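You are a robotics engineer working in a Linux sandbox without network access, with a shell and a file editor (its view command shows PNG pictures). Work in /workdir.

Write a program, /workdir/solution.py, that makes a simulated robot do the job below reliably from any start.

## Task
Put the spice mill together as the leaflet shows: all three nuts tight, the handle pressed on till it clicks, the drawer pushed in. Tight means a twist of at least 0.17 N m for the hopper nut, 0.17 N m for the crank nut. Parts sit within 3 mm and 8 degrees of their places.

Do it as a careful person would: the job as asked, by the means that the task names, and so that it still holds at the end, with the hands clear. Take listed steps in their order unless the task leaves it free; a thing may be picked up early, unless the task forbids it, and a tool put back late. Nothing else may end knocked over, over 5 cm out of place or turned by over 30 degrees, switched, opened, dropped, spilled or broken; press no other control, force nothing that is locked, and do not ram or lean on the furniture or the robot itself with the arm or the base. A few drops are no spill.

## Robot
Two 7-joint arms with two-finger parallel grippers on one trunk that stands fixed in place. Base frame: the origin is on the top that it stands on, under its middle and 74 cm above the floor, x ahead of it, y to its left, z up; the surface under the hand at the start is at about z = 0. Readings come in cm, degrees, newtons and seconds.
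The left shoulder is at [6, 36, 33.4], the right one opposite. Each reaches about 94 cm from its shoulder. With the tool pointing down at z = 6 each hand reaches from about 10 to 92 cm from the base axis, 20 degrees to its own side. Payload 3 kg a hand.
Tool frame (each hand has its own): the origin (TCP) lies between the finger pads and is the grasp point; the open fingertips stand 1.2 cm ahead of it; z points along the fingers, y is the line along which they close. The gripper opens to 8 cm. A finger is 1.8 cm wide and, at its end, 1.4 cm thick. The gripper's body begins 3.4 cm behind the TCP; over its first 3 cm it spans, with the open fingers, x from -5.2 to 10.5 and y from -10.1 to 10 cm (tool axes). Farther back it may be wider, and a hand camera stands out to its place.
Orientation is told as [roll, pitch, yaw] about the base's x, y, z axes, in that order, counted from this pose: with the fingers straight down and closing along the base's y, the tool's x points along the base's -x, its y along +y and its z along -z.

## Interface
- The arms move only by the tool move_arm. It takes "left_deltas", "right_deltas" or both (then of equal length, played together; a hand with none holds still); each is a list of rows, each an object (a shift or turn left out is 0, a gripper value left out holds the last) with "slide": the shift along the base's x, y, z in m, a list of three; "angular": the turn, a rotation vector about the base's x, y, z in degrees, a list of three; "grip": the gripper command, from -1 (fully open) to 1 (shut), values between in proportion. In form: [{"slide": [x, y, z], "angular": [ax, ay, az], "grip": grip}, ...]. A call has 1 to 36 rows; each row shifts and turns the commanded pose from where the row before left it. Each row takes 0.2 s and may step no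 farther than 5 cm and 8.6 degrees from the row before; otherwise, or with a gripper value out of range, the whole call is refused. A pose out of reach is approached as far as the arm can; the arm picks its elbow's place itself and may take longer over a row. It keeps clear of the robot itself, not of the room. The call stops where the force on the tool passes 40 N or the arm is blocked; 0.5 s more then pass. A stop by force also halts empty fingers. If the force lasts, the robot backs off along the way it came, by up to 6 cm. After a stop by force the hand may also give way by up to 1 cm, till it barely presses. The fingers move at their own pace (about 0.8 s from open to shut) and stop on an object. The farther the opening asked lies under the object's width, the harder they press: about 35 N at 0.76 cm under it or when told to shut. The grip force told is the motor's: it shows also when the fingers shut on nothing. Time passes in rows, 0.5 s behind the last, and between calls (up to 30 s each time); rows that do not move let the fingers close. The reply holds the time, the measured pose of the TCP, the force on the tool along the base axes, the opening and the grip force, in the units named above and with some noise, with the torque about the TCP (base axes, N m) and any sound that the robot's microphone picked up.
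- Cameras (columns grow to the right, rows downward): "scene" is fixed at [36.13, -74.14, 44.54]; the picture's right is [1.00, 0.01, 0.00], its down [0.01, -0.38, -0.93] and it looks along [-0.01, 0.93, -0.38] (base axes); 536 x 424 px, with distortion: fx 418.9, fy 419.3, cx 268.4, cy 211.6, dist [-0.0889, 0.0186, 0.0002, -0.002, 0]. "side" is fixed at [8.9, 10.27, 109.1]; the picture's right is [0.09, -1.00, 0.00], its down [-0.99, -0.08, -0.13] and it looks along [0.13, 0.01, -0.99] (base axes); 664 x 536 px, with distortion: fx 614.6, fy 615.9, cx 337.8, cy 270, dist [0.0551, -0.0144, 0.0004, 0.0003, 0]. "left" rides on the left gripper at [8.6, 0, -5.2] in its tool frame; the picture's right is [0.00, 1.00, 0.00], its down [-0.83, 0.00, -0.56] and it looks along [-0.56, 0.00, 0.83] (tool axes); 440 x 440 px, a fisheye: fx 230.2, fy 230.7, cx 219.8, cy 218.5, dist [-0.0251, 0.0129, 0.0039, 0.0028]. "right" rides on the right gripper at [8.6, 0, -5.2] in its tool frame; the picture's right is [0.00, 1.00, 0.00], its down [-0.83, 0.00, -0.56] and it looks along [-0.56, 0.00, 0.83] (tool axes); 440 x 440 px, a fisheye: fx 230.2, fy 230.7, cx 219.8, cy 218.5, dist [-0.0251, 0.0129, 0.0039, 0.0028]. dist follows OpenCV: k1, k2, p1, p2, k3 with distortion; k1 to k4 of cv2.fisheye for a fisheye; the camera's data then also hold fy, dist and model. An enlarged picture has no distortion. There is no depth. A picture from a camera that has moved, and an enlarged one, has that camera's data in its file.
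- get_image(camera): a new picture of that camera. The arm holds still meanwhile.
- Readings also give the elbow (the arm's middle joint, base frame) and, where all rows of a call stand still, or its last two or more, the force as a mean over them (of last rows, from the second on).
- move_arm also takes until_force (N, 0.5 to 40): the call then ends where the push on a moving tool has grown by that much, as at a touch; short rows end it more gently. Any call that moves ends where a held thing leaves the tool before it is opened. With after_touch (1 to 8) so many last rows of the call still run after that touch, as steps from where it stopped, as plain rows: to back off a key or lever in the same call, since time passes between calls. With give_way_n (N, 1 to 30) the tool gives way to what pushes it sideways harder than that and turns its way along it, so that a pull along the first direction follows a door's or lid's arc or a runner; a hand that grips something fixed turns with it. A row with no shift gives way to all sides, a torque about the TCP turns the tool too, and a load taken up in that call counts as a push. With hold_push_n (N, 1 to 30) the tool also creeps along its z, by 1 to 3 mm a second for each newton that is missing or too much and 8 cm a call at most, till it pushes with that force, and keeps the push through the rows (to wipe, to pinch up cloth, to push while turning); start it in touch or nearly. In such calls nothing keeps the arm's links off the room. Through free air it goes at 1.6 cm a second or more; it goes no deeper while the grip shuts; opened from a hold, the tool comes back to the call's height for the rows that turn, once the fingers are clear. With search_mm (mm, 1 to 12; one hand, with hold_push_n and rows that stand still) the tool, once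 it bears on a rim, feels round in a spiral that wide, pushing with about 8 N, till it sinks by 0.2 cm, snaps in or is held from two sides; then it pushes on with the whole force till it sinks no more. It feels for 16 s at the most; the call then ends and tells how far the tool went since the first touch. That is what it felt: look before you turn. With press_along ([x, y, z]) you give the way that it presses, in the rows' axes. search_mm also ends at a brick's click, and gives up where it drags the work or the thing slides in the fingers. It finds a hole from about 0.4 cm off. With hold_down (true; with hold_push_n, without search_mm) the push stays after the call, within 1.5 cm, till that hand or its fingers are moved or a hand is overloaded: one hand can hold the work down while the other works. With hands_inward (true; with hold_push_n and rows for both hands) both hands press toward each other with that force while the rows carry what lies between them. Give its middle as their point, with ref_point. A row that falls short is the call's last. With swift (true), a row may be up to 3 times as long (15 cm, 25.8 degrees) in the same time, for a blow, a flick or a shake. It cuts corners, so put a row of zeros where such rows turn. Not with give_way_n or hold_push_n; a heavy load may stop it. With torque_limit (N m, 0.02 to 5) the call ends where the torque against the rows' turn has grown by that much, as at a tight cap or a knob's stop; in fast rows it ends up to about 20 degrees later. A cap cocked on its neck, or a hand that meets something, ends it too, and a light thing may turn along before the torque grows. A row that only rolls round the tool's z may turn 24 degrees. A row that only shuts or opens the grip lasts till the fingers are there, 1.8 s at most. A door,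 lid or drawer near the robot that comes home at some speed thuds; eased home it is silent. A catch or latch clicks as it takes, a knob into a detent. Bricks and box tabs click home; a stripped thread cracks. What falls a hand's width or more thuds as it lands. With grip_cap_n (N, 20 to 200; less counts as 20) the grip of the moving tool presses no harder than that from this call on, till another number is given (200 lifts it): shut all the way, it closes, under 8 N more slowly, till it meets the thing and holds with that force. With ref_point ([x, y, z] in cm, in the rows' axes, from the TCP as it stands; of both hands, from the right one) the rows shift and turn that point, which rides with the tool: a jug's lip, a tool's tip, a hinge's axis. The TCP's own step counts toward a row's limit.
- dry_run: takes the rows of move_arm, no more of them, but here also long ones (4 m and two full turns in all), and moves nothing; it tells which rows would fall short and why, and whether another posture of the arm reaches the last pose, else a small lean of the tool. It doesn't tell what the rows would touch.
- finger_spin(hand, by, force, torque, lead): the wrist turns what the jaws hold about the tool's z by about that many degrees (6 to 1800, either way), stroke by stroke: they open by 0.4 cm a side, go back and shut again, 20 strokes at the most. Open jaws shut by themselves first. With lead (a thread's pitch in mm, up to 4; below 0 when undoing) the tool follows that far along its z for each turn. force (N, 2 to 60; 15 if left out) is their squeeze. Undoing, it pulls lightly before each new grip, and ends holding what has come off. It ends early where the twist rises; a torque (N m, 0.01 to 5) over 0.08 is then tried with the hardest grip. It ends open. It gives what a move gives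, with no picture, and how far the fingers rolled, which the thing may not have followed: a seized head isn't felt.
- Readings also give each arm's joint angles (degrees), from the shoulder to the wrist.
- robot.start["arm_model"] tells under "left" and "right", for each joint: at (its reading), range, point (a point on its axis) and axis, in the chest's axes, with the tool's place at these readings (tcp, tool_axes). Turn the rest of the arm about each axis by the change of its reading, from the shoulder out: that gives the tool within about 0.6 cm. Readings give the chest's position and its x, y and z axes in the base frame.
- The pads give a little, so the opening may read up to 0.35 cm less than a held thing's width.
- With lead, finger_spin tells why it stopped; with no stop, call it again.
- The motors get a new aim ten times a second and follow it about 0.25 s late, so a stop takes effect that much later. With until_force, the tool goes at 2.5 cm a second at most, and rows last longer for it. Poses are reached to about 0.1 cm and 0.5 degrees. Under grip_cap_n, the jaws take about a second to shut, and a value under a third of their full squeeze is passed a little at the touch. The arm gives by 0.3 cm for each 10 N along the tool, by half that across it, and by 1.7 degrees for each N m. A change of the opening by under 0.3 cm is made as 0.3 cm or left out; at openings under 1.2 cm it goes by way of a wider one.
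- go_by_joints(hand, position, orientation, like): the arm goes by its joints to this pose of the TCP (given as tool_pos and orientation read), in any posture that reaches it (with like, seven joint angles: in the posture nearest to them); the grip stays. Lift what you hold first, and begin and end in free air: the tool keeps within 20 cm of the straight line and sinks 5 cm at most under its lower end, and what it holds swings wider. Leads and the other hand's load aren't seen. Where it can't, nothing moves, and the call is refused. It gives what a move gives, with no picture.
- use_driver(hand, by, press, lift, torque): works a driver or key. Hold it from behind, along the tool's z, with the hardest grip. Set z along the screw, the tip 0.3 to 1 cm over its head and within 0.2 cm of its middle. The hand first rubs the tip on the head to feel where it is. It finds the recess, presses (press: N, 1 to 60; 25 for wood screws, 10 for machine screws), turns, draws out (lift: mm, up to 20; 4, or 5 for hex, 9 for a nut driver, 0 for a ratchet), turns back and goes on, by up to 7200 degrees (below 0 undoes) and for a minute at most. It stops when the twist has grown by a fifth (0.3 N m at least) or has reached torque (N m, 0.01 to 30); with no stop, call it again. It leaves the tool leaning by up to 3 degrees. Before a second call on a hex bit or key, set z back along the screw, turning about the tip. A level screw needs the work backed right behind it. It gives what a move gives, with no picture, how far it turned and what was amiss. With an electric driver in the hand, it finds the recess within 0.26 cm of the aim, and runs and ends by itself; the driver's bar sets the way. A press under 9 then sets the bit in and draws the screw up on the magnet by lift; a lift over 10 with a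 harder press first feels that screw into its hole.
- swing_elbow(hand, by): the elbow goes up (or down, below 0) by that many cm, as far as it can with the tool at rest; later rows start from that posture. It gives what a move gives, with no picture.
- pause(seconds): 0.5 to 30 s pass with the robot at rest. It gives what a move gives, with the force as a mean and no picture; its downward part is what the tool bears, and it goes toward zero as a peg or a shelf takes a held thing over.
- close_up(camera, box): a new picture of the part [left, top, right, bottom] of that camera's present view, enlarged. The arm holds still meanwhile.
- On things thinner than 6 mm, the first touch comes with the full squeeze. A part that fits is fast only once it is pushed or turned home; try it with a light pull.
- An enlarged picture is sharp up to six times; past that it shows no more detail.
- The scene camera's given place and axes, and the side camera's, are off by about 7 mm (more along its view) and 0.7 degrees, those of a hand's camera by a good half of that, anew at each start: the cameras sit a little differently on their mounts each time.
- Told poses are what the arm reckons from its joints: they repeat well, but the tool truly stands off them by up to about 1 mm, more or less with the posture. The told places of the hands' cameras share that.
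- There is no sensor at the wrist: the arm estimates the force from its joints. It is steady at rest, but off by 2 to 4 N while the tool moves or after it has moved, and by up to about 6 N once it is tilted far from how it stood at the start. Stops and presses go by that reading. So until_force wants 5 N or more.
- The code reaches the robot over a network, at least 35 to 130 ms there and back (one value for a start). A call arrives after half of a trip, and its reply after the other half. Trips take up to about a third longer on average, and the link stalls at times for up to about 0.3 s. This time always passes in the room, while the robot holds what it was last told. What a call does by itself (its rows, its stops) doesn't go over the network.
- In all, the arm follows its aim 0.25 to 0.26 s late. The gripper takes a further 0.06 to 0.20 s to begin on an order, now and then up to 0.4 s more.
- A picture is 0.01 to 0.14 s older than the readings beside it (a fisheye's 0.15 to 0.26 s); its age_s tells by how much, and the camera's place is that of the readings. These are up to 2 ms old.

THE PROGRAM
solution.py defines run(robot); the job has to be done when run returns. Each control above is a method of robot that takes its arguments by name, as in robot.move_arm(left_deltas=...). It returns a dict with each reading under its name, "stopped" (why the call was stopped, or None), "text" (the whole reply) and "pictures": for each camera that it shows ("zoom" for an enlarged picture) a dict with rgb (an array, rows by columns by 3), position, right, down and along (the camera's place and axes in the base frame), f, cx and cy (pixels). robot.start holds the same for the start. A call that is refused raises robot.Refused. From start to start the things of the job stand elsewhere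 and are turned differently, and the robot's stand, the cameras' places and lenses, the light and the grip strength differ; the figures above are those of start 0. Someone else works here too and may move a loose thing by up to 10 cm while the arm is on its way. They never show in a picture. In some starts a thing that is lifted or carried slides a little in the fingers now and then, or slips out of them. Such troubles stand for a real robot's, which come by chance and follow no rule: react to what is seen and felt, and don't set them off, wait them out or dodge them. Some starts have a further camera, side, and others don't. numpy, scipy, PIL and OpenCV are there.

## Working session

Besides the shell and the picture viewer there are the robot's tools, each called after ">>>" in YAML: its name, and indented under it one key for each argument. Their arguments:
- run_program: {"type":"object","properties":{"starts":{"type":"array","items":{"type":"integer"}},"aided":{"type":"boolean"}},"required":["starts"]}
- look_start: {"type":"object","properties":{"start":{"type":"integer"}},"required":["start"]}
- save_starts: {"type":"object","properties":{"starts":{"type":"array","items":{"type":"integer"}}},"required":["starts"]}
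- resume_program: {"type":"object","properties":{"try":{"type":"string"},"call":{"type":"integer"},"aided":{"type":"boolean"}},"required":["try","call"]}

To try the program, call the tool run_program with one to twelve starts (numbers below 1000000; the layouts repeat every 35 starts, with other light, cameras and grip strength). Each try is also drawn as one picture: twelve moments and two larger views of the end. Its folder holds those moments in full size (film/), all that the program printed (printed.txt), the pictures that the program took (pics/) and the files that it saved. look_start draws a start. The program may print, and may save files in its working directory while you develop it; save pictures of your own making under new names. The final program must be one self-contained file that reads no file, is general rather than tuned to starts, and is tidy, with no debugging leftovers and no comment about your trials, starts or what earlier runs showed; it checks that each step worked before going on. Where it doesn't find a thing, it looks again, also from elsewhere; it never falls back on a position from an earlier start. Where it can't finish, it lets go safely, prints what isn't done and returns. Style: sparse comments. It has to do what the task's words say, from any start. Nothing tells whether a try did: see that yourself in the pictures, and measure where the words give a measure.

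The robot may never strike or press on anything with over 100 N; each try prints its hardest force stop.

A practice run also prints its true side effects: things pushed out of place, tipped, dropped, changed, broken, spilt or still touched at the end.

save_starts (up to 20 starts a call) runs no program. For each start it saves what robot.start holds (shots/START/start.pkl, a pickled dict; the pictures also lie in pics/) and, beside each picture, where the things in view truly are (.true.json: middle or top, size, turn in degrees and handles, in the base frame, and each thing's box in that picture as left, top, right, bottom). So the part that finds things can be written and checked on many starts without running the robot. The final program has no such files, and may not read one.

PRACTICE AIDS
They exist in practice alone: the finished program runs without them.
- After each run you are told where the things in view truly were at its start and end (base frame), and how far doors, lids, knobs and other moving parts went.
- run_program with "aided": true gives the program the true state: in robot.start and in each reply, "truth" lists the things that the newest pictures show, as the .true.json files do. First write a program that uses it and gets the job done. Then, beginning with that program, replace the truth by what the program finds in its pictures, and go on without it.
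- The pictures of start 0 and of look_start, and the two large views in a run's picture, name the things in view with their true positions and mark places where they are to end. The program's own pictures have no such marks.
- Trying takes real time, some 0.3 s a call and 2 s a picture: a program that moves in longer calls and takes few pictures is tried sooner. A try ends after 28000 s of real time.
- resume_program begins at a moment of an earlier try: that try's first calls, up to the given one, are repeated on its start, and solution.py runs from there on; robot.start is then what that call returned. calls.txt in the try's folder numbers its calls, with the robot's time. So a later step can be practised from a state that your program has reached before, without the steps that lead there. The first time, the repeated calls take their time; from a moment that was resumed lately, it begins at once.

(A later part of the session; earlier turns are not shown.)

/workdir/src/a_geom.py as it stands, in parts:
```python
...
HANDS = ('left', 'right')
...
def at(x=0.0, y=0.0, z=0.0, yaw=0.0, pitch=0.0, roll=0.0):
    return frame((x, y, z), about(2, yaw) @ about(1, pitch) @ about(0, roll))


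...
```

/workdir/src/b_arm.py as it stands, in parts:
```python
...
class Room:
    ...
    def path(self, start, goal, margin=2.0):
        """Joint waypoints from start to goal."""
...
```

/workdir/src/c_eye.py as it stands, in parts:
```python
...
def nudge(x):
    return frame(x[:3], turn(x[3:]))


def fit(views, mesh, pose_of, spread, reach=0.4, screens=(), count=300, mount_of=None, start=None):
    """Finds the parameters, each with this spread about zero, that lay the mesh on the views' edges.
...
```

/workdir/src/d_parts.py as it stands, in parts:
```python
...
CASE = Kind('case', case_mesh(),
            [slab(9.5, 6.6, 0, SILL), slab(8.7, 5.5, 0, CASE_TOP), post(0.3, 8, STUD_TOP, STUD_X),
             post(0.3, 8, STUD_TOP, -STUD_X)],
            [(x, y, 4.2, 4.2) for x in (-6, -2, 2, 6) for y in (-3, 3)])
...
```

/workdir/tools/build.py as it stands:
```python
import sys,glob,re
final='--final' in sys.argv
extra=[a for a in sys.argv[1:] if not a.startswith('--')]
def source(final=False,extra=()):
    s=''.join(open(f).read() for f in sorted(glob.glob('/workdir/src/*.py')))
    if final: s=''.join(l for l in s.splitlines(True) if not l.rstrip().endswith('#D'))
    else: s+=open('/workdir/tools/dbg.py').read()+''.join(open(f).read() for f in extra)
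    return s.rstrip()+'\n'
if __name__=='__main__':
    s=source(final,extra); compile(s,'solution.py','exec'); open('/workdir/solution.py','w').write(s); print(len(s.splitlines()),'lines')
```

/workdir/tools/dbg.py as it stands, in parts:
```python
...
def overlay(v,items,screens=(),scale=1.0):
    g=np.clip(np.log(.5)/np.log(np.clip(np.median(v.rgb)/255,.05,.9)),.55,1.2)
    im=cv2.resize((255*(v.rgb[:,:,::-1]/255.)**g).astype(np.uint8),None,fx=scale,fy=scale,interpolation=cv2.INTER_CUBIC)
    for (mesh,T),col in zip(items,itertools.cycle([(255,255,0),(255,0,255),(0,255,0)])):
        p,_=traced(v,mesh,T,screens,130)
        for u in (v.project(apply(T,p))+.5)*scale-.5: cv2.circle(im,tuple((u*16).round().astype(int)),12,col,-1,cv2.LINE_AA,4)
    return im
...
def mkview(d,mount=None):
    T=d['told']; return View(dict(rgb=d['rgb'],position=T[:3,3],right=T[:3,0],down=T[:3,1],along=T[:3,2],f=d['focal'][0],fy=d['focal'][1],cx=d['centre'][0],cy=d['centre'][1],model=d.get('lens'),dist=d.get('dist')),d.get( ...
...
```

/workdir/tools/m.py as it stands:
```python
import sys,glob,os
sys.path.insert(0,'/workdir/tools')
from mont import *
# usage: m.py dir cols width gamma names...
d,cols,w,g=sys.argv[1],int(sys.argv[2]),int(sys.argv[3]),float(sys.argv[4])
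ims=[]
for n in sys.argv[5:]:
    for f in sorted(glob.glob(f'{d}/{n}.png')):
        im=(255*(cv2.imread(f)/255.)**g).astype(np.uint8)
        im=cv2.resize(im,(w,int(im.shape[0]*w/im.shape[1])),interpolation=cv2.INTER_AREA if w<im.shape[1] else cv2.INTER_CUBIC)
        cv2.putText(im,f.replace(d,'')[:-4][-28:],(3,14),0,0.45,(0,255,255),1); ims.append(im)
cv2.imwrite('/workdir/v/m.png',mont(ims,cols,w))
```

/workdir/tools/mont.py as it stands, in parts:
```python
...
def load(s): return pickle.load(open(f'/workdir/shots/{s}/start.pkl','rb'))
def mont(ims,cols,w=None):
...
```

View /workdir/v/map.png

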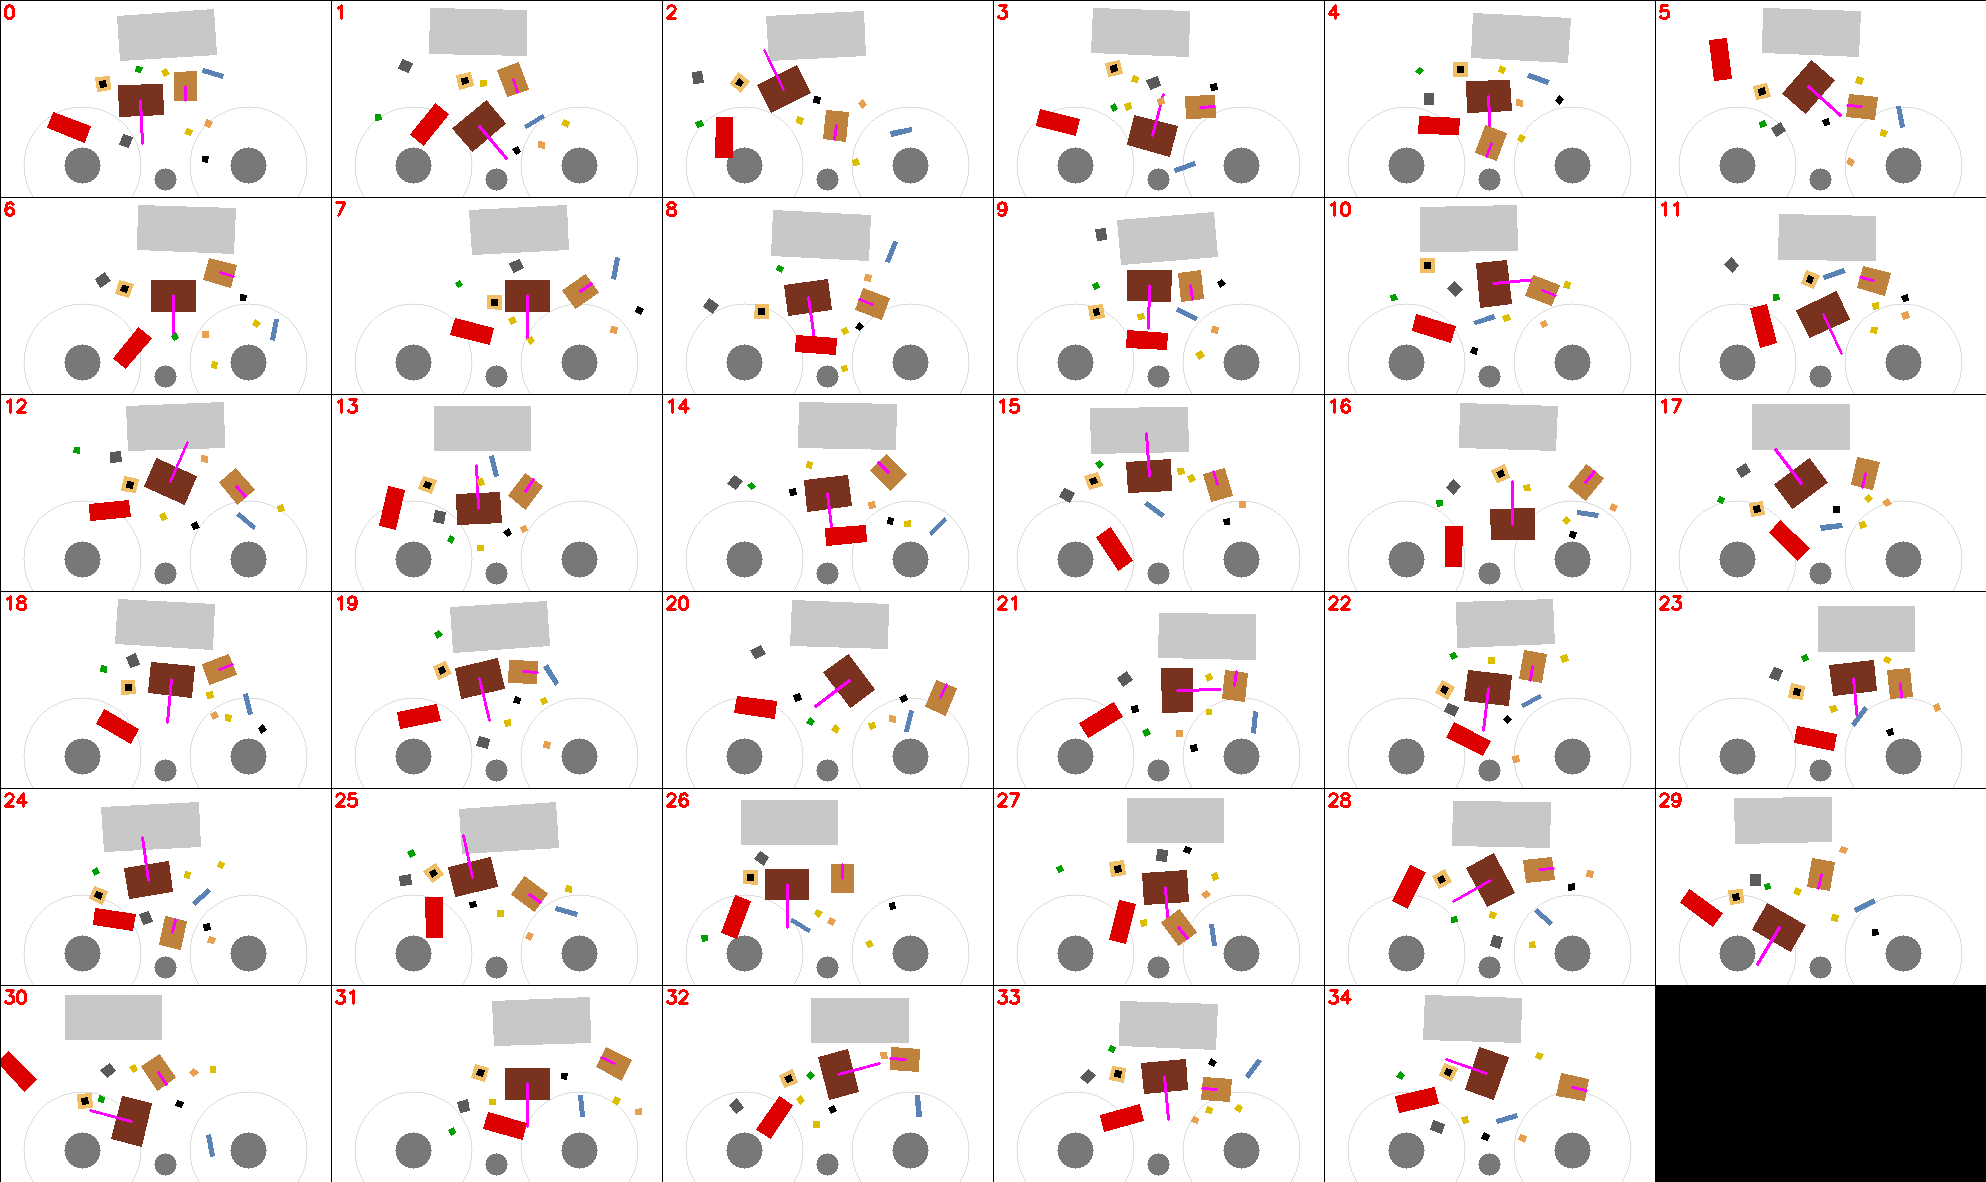

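```bash
cd /workdir; ls -la v pics | head -40; for d in runs/003_start0 runs/004_start0 runs/005_start0 runs/006_start0; do echo $d; ls $d $d/pics | head -60 | tr '\n' ' '; echo; done
```

```text
pics:
total 8
drwxr-xr-x 2 agent agent 4096 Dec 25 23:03 .
drwxr-xr-x 9 agent agent 4096 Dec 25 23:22 ..

v:
total 28916
drwxr-xr-x 2 agent agent    4096 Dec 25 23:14 .
drwxr-xr-x 9 agent agent    4096 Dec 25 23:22 ..
-rw-r--r-- 1 agent agent 3676715 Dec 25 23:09 leaf.png
-rw-r--r-- 1 agent agent 3161271 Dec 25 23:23 m.png
-rw-r--r-- 1 agent agent 3770310 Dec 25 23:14 m1.png
-rw-r--r-- 1 agent agent  190378 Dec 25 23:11 map.png
-rw-r--r-- 1 agent agent 3084341 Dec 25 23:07 scene0.png
-rw-r--r-- 1 agent agent 3045152 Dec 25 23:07 scene1.png
-rw-r--r-- 1 agent agent 2792441 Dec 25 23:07 scene2.png
-rw-r--r-- 1 agent agent 3369458 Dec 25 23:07 side0.png
-rw-r--r-- 1 agent agent 3429406 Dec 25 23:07 side1.png
-rw-r--r-- 1 agent agent 3061171 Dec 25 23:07 side2.png
runs/003_start0
runs/003_start0: calls.txt film film.png leaf.pkl leaf.png leaf00.pkl leaf00.png leaf01.pkl leaf01.png leaf02.pkl leaf02.png leaf03.pkl leaf03.png leaf10.pkl leaf10.png leaf11.pkl leaf11.png leaf12.pkl leaf12.png leaf13.pkl leaf13.png leaf20.pkl leaf20.png leaf21.pkl leaf21.png leaf22.pkl leaf22.png leaf23.pkl leaf23.png pics printed.txt solution.py  runs/003_start0/pics: 000_left.json 000_left.png 000_right.json 000_right.png 000_scene.json 000_scene.png 000_side.json 000_side.png 003_right.json 003_right.png 004_zoom.json 004_zoom.png 005_zoom.json 005_zoom.png 006_zoom.json 006_zoom.png 007_zoom.json 007_zoom.png 008_zoom.json 008_zoom.png 009_zoom.json 009_zoom.png 010_zoom.json 010_zoom.png 011_zoom.json 
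runs/004_start0
runs/004_start0: calls.txt film film.png pics printed.txt solution.py  runs/004_start0/pics: 000_left.json 000_left.png 000_right.json 000_right.png 000_scene.json 000_scene.png 000_side.json 000_side.png 006_left.json 006_left.png 
runs/005_start0
runs/005_start0: calls.txt film film.png hop1_w.pkl hop1_w.png pics printed.txt solution.py sp1.pkl sp1.png sp1_w.pkl sp1_w.png sp2.pkl sp2.png sp2_w.pkl sp2_w.png sp3.pkl sp3.png  runs/005_start0/pics: 000_left.json 000_left.png 000_right.json 000_right.png 000_scene.json 000_scene.png 000_side.json 000_side.png 006_left.json 006_left.png 007_zoom.json 007_zoom.png 010_left.json 010_left.png 011_zoom.json 011_zoom.png 012_zoom.json 012_zoom.png 018_left.json 018_left.png 
runs/006_start0
runs/006_start0: calls.txt case1.pkl case1.png case1_w.pkl case1_w.png case2.pkl case2.png case3.pkl case3.png case3_w.pkl case3_w.png case4.pkl case4.png case5.pkl case5.png col1.pkl col1.png col1_w.pkl col1_w.png crank1.pkl crank1.png crank1_w.pkl crank1_w.png crank2.pkl crank2.png crank2_w.pkl crank2_w.png dr1.pkl dr1.png dr1_w.pkl dr1_w.png dr2.pkl dr2.png dr2_w.pkl dr2_w.png film film.png han1.pkl han1.png han1_w.pkl han1_w.png han3.pkl han3.png han3_w.pkl han3_w.png hand1.pkl hand1.png hand2.pkl hand2.png nut1.pkl nut1.png nut1_w.pkl nut1_w.png pics pole.pkl pole.png printed.txt ring1.pkl ring1.png 
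```

View /workdir/v/leaf.png

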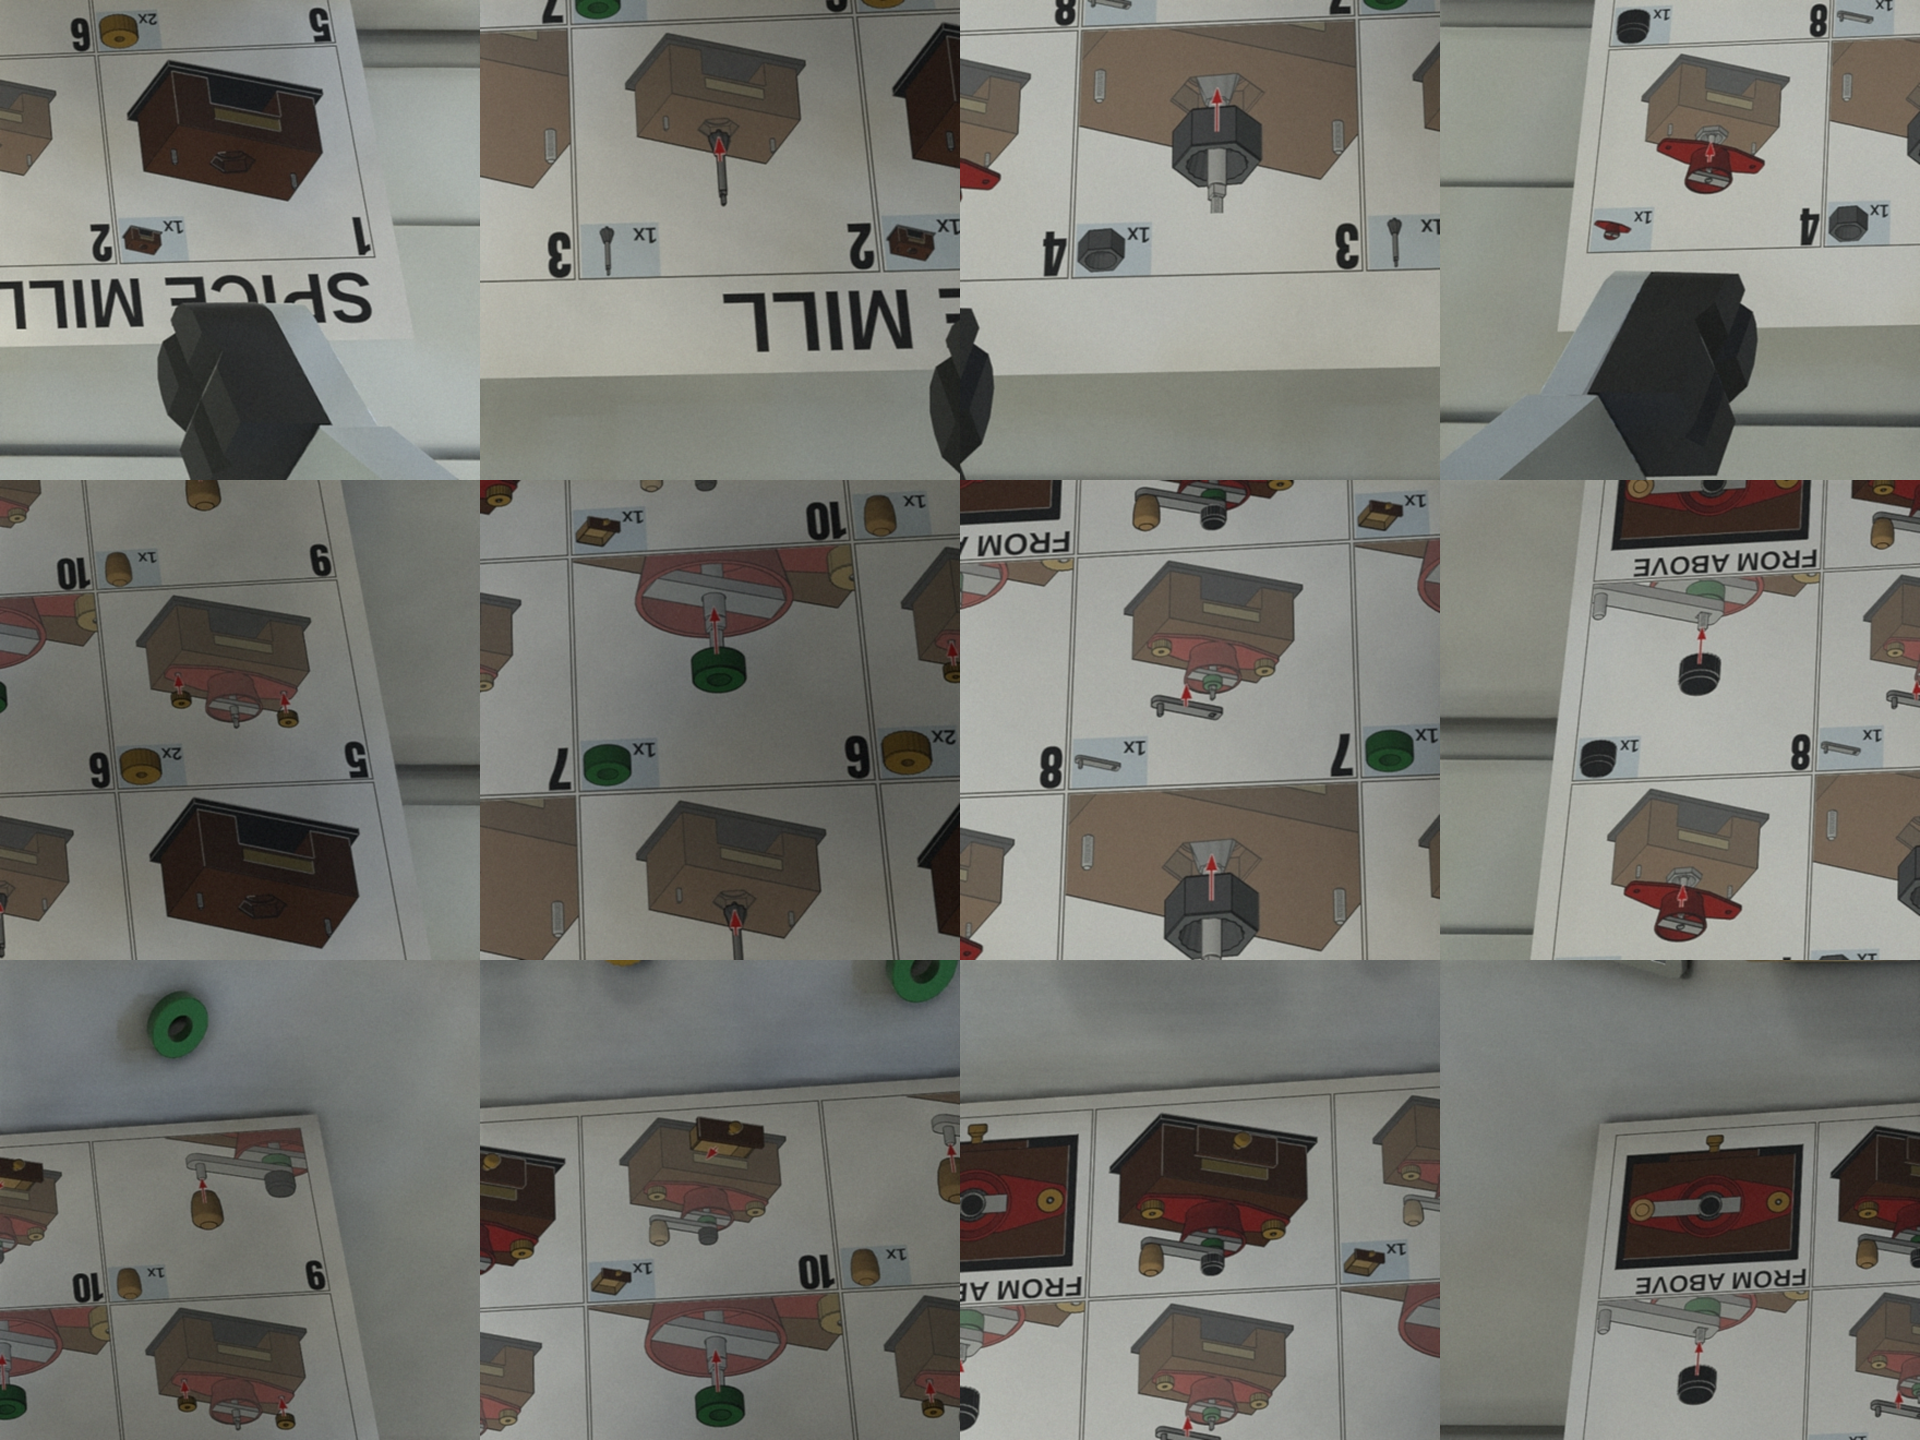

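```bash
cd /workdir; cat > tools/lib.py <<'E'
import sys,glob,pickle,json,os
sys.path.insert(0,'/workdir/tools')
import build
exec(compile(build.source(False),'src','exec'))
from mont import mont
TRUTH=json.load(open('/workdir/truth_all.json'))
def loadd(pat): return [pickle.load(open(f,'rb')) for f in sorted(glob.glob(pat))]
def show(ims,cols=4,w=440,name='m'): cv2.imwrite(f'/workdir/v/{name}.png',mont([cv2.resize(i,(w,w*i.shape[0]//i.shape[1])) for i in ims],cols,w))
E
cat tools/mont.py; python3 tools/m.py runs/008_start6 6 320 0.8 'd00*' 'd01*' 'd02[0-7]*'; grep -v corr runs/008_start6/printed.txt | head -20 | cut -c1-250
```

```text
import pickle,cv2,numpy as np,sys
def load(s): return pickle.load(open(f'/workdir/shots/{s}/start.pkl','rb'))
def mont(ims,cols,w=None):
    if w is None: w=max(i.shape[1] for i in ims)
    ims=[cv2.resize(i,(w,int(i.shape[0]*w/i.shape[1])),interpolation=cv2.INTER_AREA if w<i.shape[1] else cv2.INTER_CUBIC) for i in ims]
    h=max(i.shape[0] for i in ims)
    rows=(len(ims)+cols-1)//cols
    o=np.zeros((rows*h,cols*w,3),np.uint8)
    for k,i in enumerate(ims): o[k//cols*h:k//cols*h+i.shape[0],k%cols*w:k%cols*w+w]=i
    return o
[14s #8] left j pos[34.98, -3.47, 21.0] o[-0.2, 0.2, 140.0] F[-1.0, 2.0, -0.5] M[-0.34, -0.06, -0.02] w8.0 g0.1 stop=None [] [ -13.     1.    66.7  138.1   -1.8   41.4 -164.9]
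[18s #12] left j pos[34.96, -3.42, 20.99] o[-0.3, 0.2, -160.2] F[0.2, 1.1, 0.1] M[-0.17, -0.08, 0.07] w8.0 g0.1 stop=None [] [  -9.9    1.    63.6  137.9   -1.7   41.8 -105.2]
[22s #16] left j pos[34.99, -3.45, 20.99] o[0.0, 0.2, -100.1] F[0.7, 0.7, -0.2] M[-0.12, 0.02, 0.04] w8.0 g0.1 stop=None [] [ -7.    1.1  60.7 137.8  -1.7  41.8 -45.1]
[26s #20] left j pos[35.0, -3.4, 20.98] o[0.0, 0.1, -40.0] F[-0.1, 2.2, -0.2] M[-0.28, -0.08, -0.01] w8.0 g0.1 stop=None [] [ -4.4   0.9  58.  137.9  -1.1  41.7  14.5]
[29s #24] left j pos[35.0, -3.45, 21.07] o[0.1, 0.0, 20.1] F[-0.6, 2.2, -0.6] M[-0.24, 0.02, -0.03] w8.0 g0.1 stop=None [] [ -2.2   0.7  55.9 137.9  -0.9  41.7  74.5]
[32s #28] left 0 pos[35.0, -3.45, 21.05] o[0.0, 0.0, 0.1] F[-0.6, 1.3, -0.6] M[-0.17, -0.2, 0.0] w8.0 g0.0 stop=None [] [ -2.    0.7  55.6 137.9  -0.9  41.7  54.5]
[35s #32] left t pos[41.02, -3.34, 21.0] o[0.0, 0.0, 0.1] F[-0.2, 0.7, -0.7] M[-0.27, 0.0, -0.05] w8.0 g0.1 stop=None [] [ -2.4   9.6  51.  130.5 -10.8  44.   56.2]
[37s #36] left t pos[34.98, 2.57, 20.99] o[0.0, 0.0, 0.1] F[0.3, 0.9, -0.4] M[-0.06, -0.17, -0.08] w8.0 g0.0 stop=None [] [ -1.9 -10.8  51.8 146.5  13.   41.   39.7]
[40s #40] left t pos[30.96, -3.42, 20.98] o[0.1, 0.0, -0.3] F[0.2, 0.4, 0.4] M[0.06, 0.08, 0.05] w8.0 g0.1 stop=None [] [ -0.6  -5.8  58.6 142.2   7.4  41.1  52. ]
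[43s #44] left t pos[34.99, -9.37, 20.97] o[0.3, 0.0, 0.2] F[-0.3, 1.3, -1.0] M[-0.17, -0.06, 0.01] w8.0 g0.2 stop=None [] [  1.1  14.5  57.1 127.6 -17.1  46.   69.7]
[46s #48] left t pos[34.97, -3.39, 31.05] o[-0.1, -0.2, -0.4] F[-0.1, 1.2, 0.3] M[-0.08, -0.18, -0.04] w8.0 g0.0 stop=None [] [ -4.1 -15.5  55.4 131.5  15.   58.1  41.9]
[49s #52] left t pos[35.03, -3.43, 15.92] o[-0.1, -0.2, 0.1] F[-0.6, 0.7, -1.8] M[-0.08, -0.14, 0.08] w8.0 g0.1 stop=None [] [ -3.8  12.2  56.2 138.9 -17.9  35.4  66.5]
[55s #58] still [0.03 0.02 0.02]
[56s #59] still [0.03 0.02 0.02]
[56s #60] still [0.03 0.02 0.02]
[57s #61] still [0.03 0.02 0.02]
[58s #62] creep [0.03 0.02 0.02]
[59s #63] creep [0.11 0.07 0.02]
[60s #64] creep [0.1  0.06 0.02]
[61s #65] creep [0.1  0.06 0.02]
```

View /workdir/v/m.png

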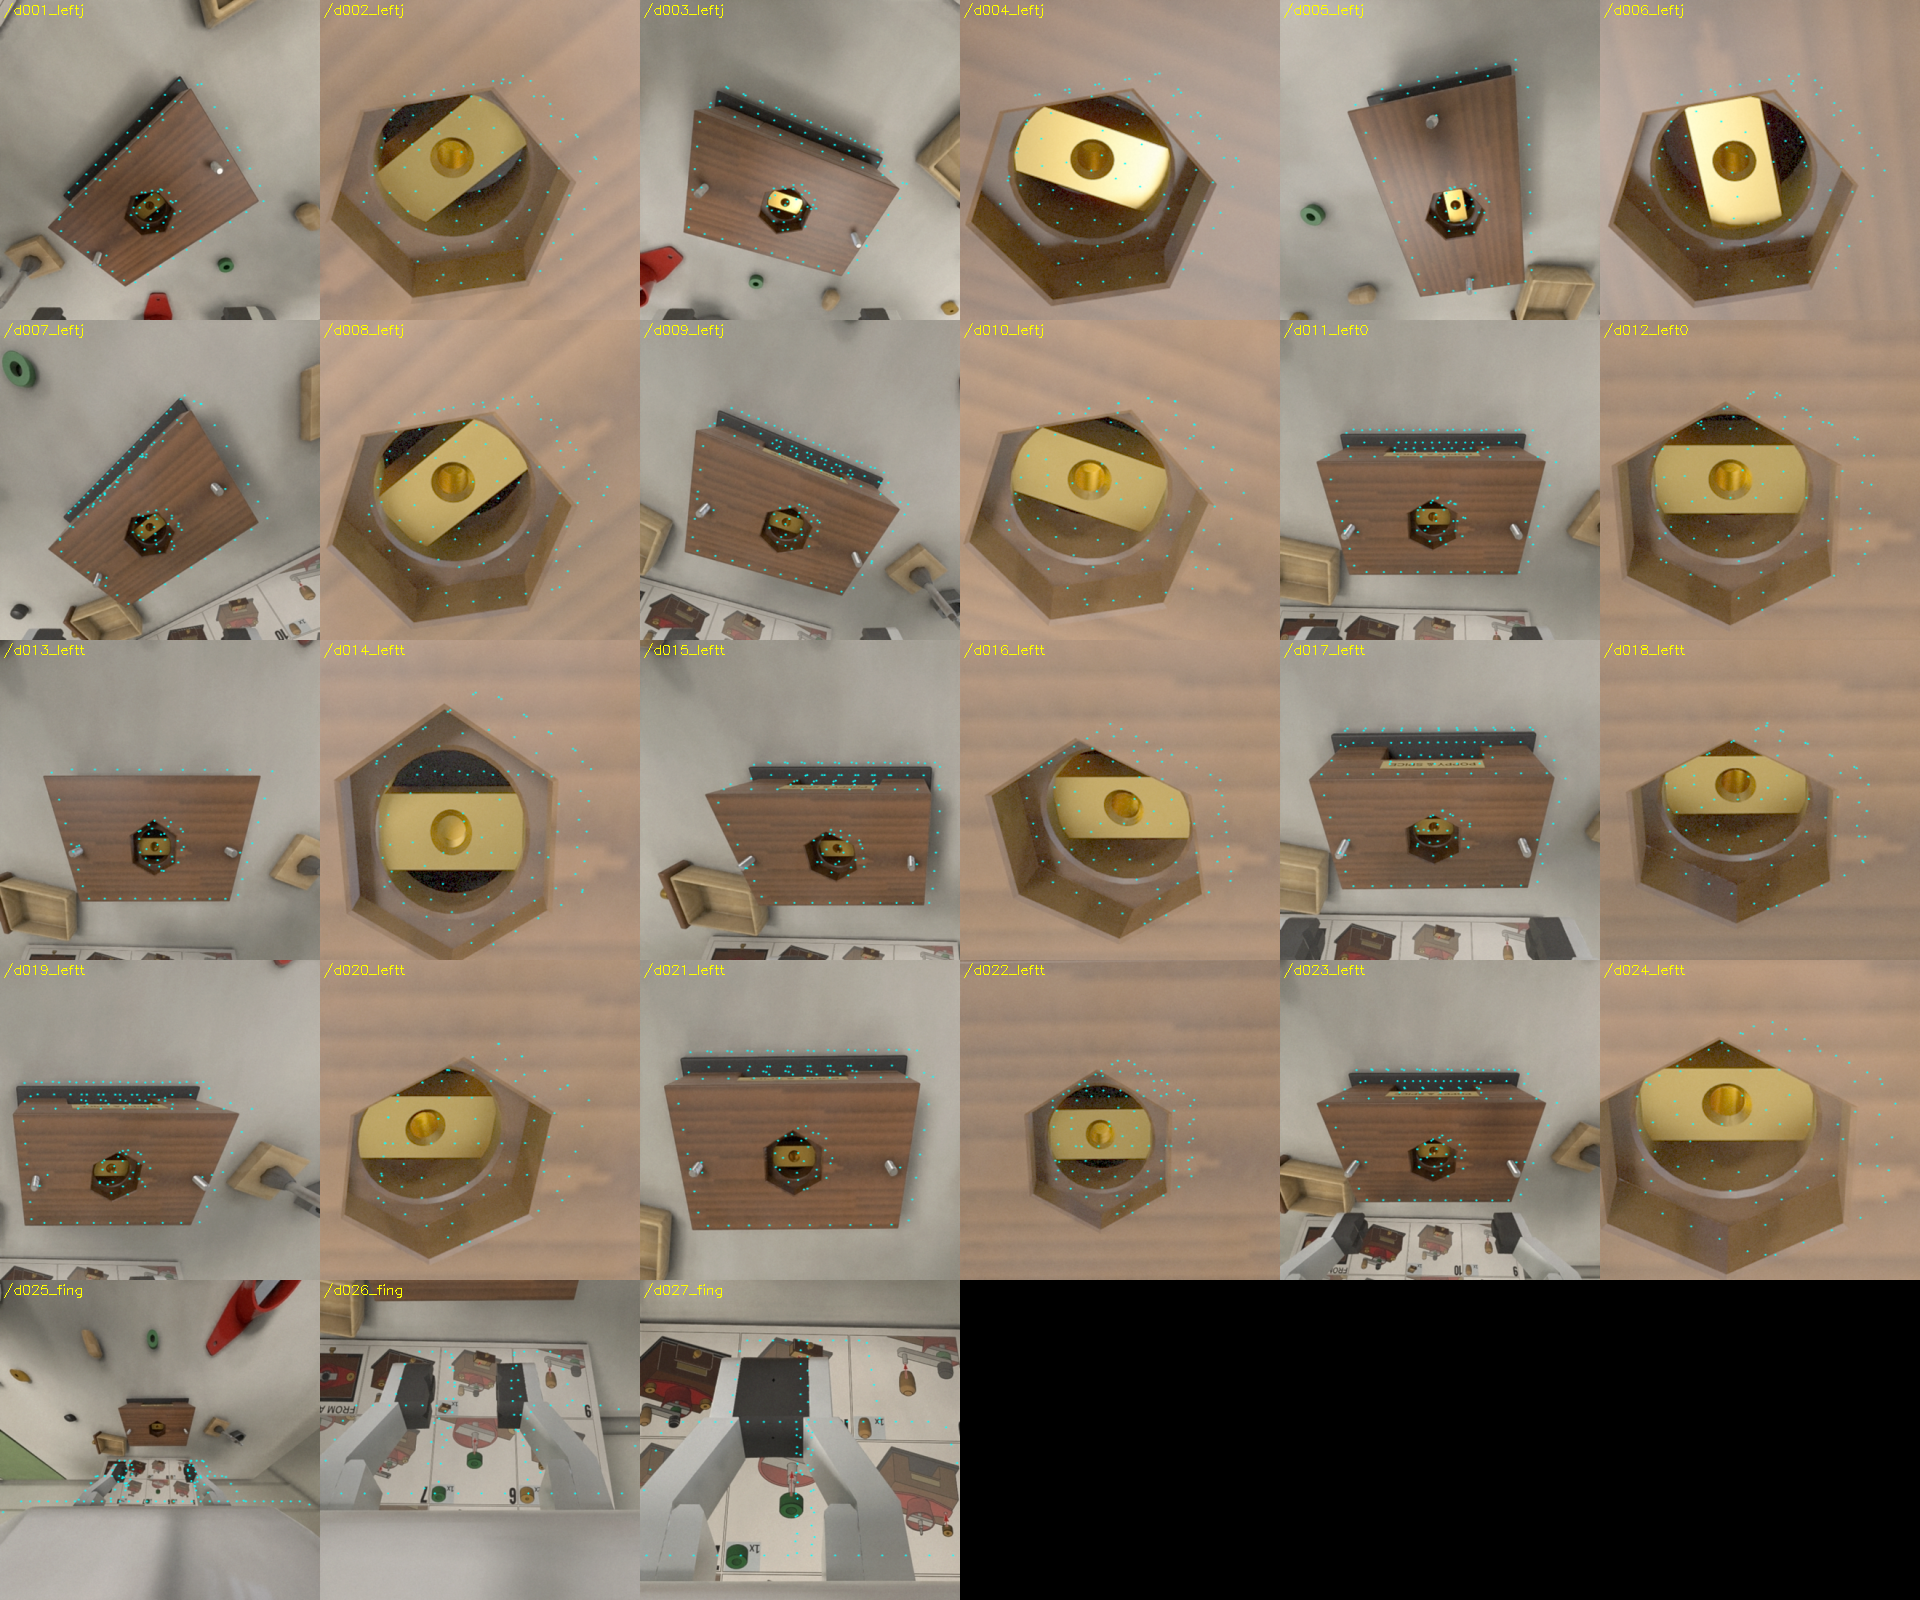

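```bash
cd /workdir; cat > tools/t_cal.py <<'E'
from lib import *
def calib(ds,T0,verbose=False):
    views=[mkview(d,np.eye(4)) for d in ds]
    pose_of=lambda x,v: T0@at(x[6],x[7],x[8],x[9])
    sp=[.5,.5,.5,.5,.5,.5,.5,.5,.05,1]
    wide=views[::2]
    x,s=fit(wide,CASE.mesh,pose_of,sp,reach=1.0,mount_of=lambda x:nudge(x[:6]),count=200)
    x,s=fit(views,CASE.mesh,pose_of,sp,reach=.15,mount_of=lambda x:nudge(x[:6]),start=x)
    return x,s,views,pose_of(x,None)
if __name__=='__main__':
  ims=[];out={}
  for st in (6,18,33):
    for h in HANDS:
        ds=loadd(f'/workdir/runs/008_start{st}/d*_{h}[j0t].pkl'); t=time.time()
        x,s,views,T=calib(ds,ds[0]['poses'][0])
        print(st,h,x.round(3),round(s,3),round(time.time()-t,1))
        out[st,h]=(x,T)
        ims+=[overlay(views[i],[(CASE.mesh,T)]) for i in (0,1,20,21)]
  show(ims,6,330); pickle.dump(out,open('/workdir/cal0.pkl','wb'))
E
cd tools; OMP_NUM_THREADS=1 python3 t_cal.py
```

```text
6 left [ 0.658 -0.235 -0.146  0.182  0.06   0.049  0.061  0.025 -0.     0.102] 0.783 0.8
6 right [-0.01  -0.107  0.032 -0.008 -0.268  0.109  0.065  0.078  0.016 -0.092] 0.803 0.9
18 left [-0.164  0.144  0.521 -0.092  0.146  0.369 -0.037  0.032  0.014  0.123] 0.763 0.7
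18 right [ 0.38   0.098  0.79   0.173 -0.058 -0.183 -0.022 -0.042  0.003 -0.024] 0.765 0.7
33 left [ 0.053 -0.106  0.256 -0.092 -0.11   0.198 -0.029  0.022  0.    -0.099] 0.792 0.7
33 right [ 0.109 -0.185 -0.573  0.194 -0.325 -0.069 -0.043  0.019 -0.008 -0.033] 0.774 0.7
```

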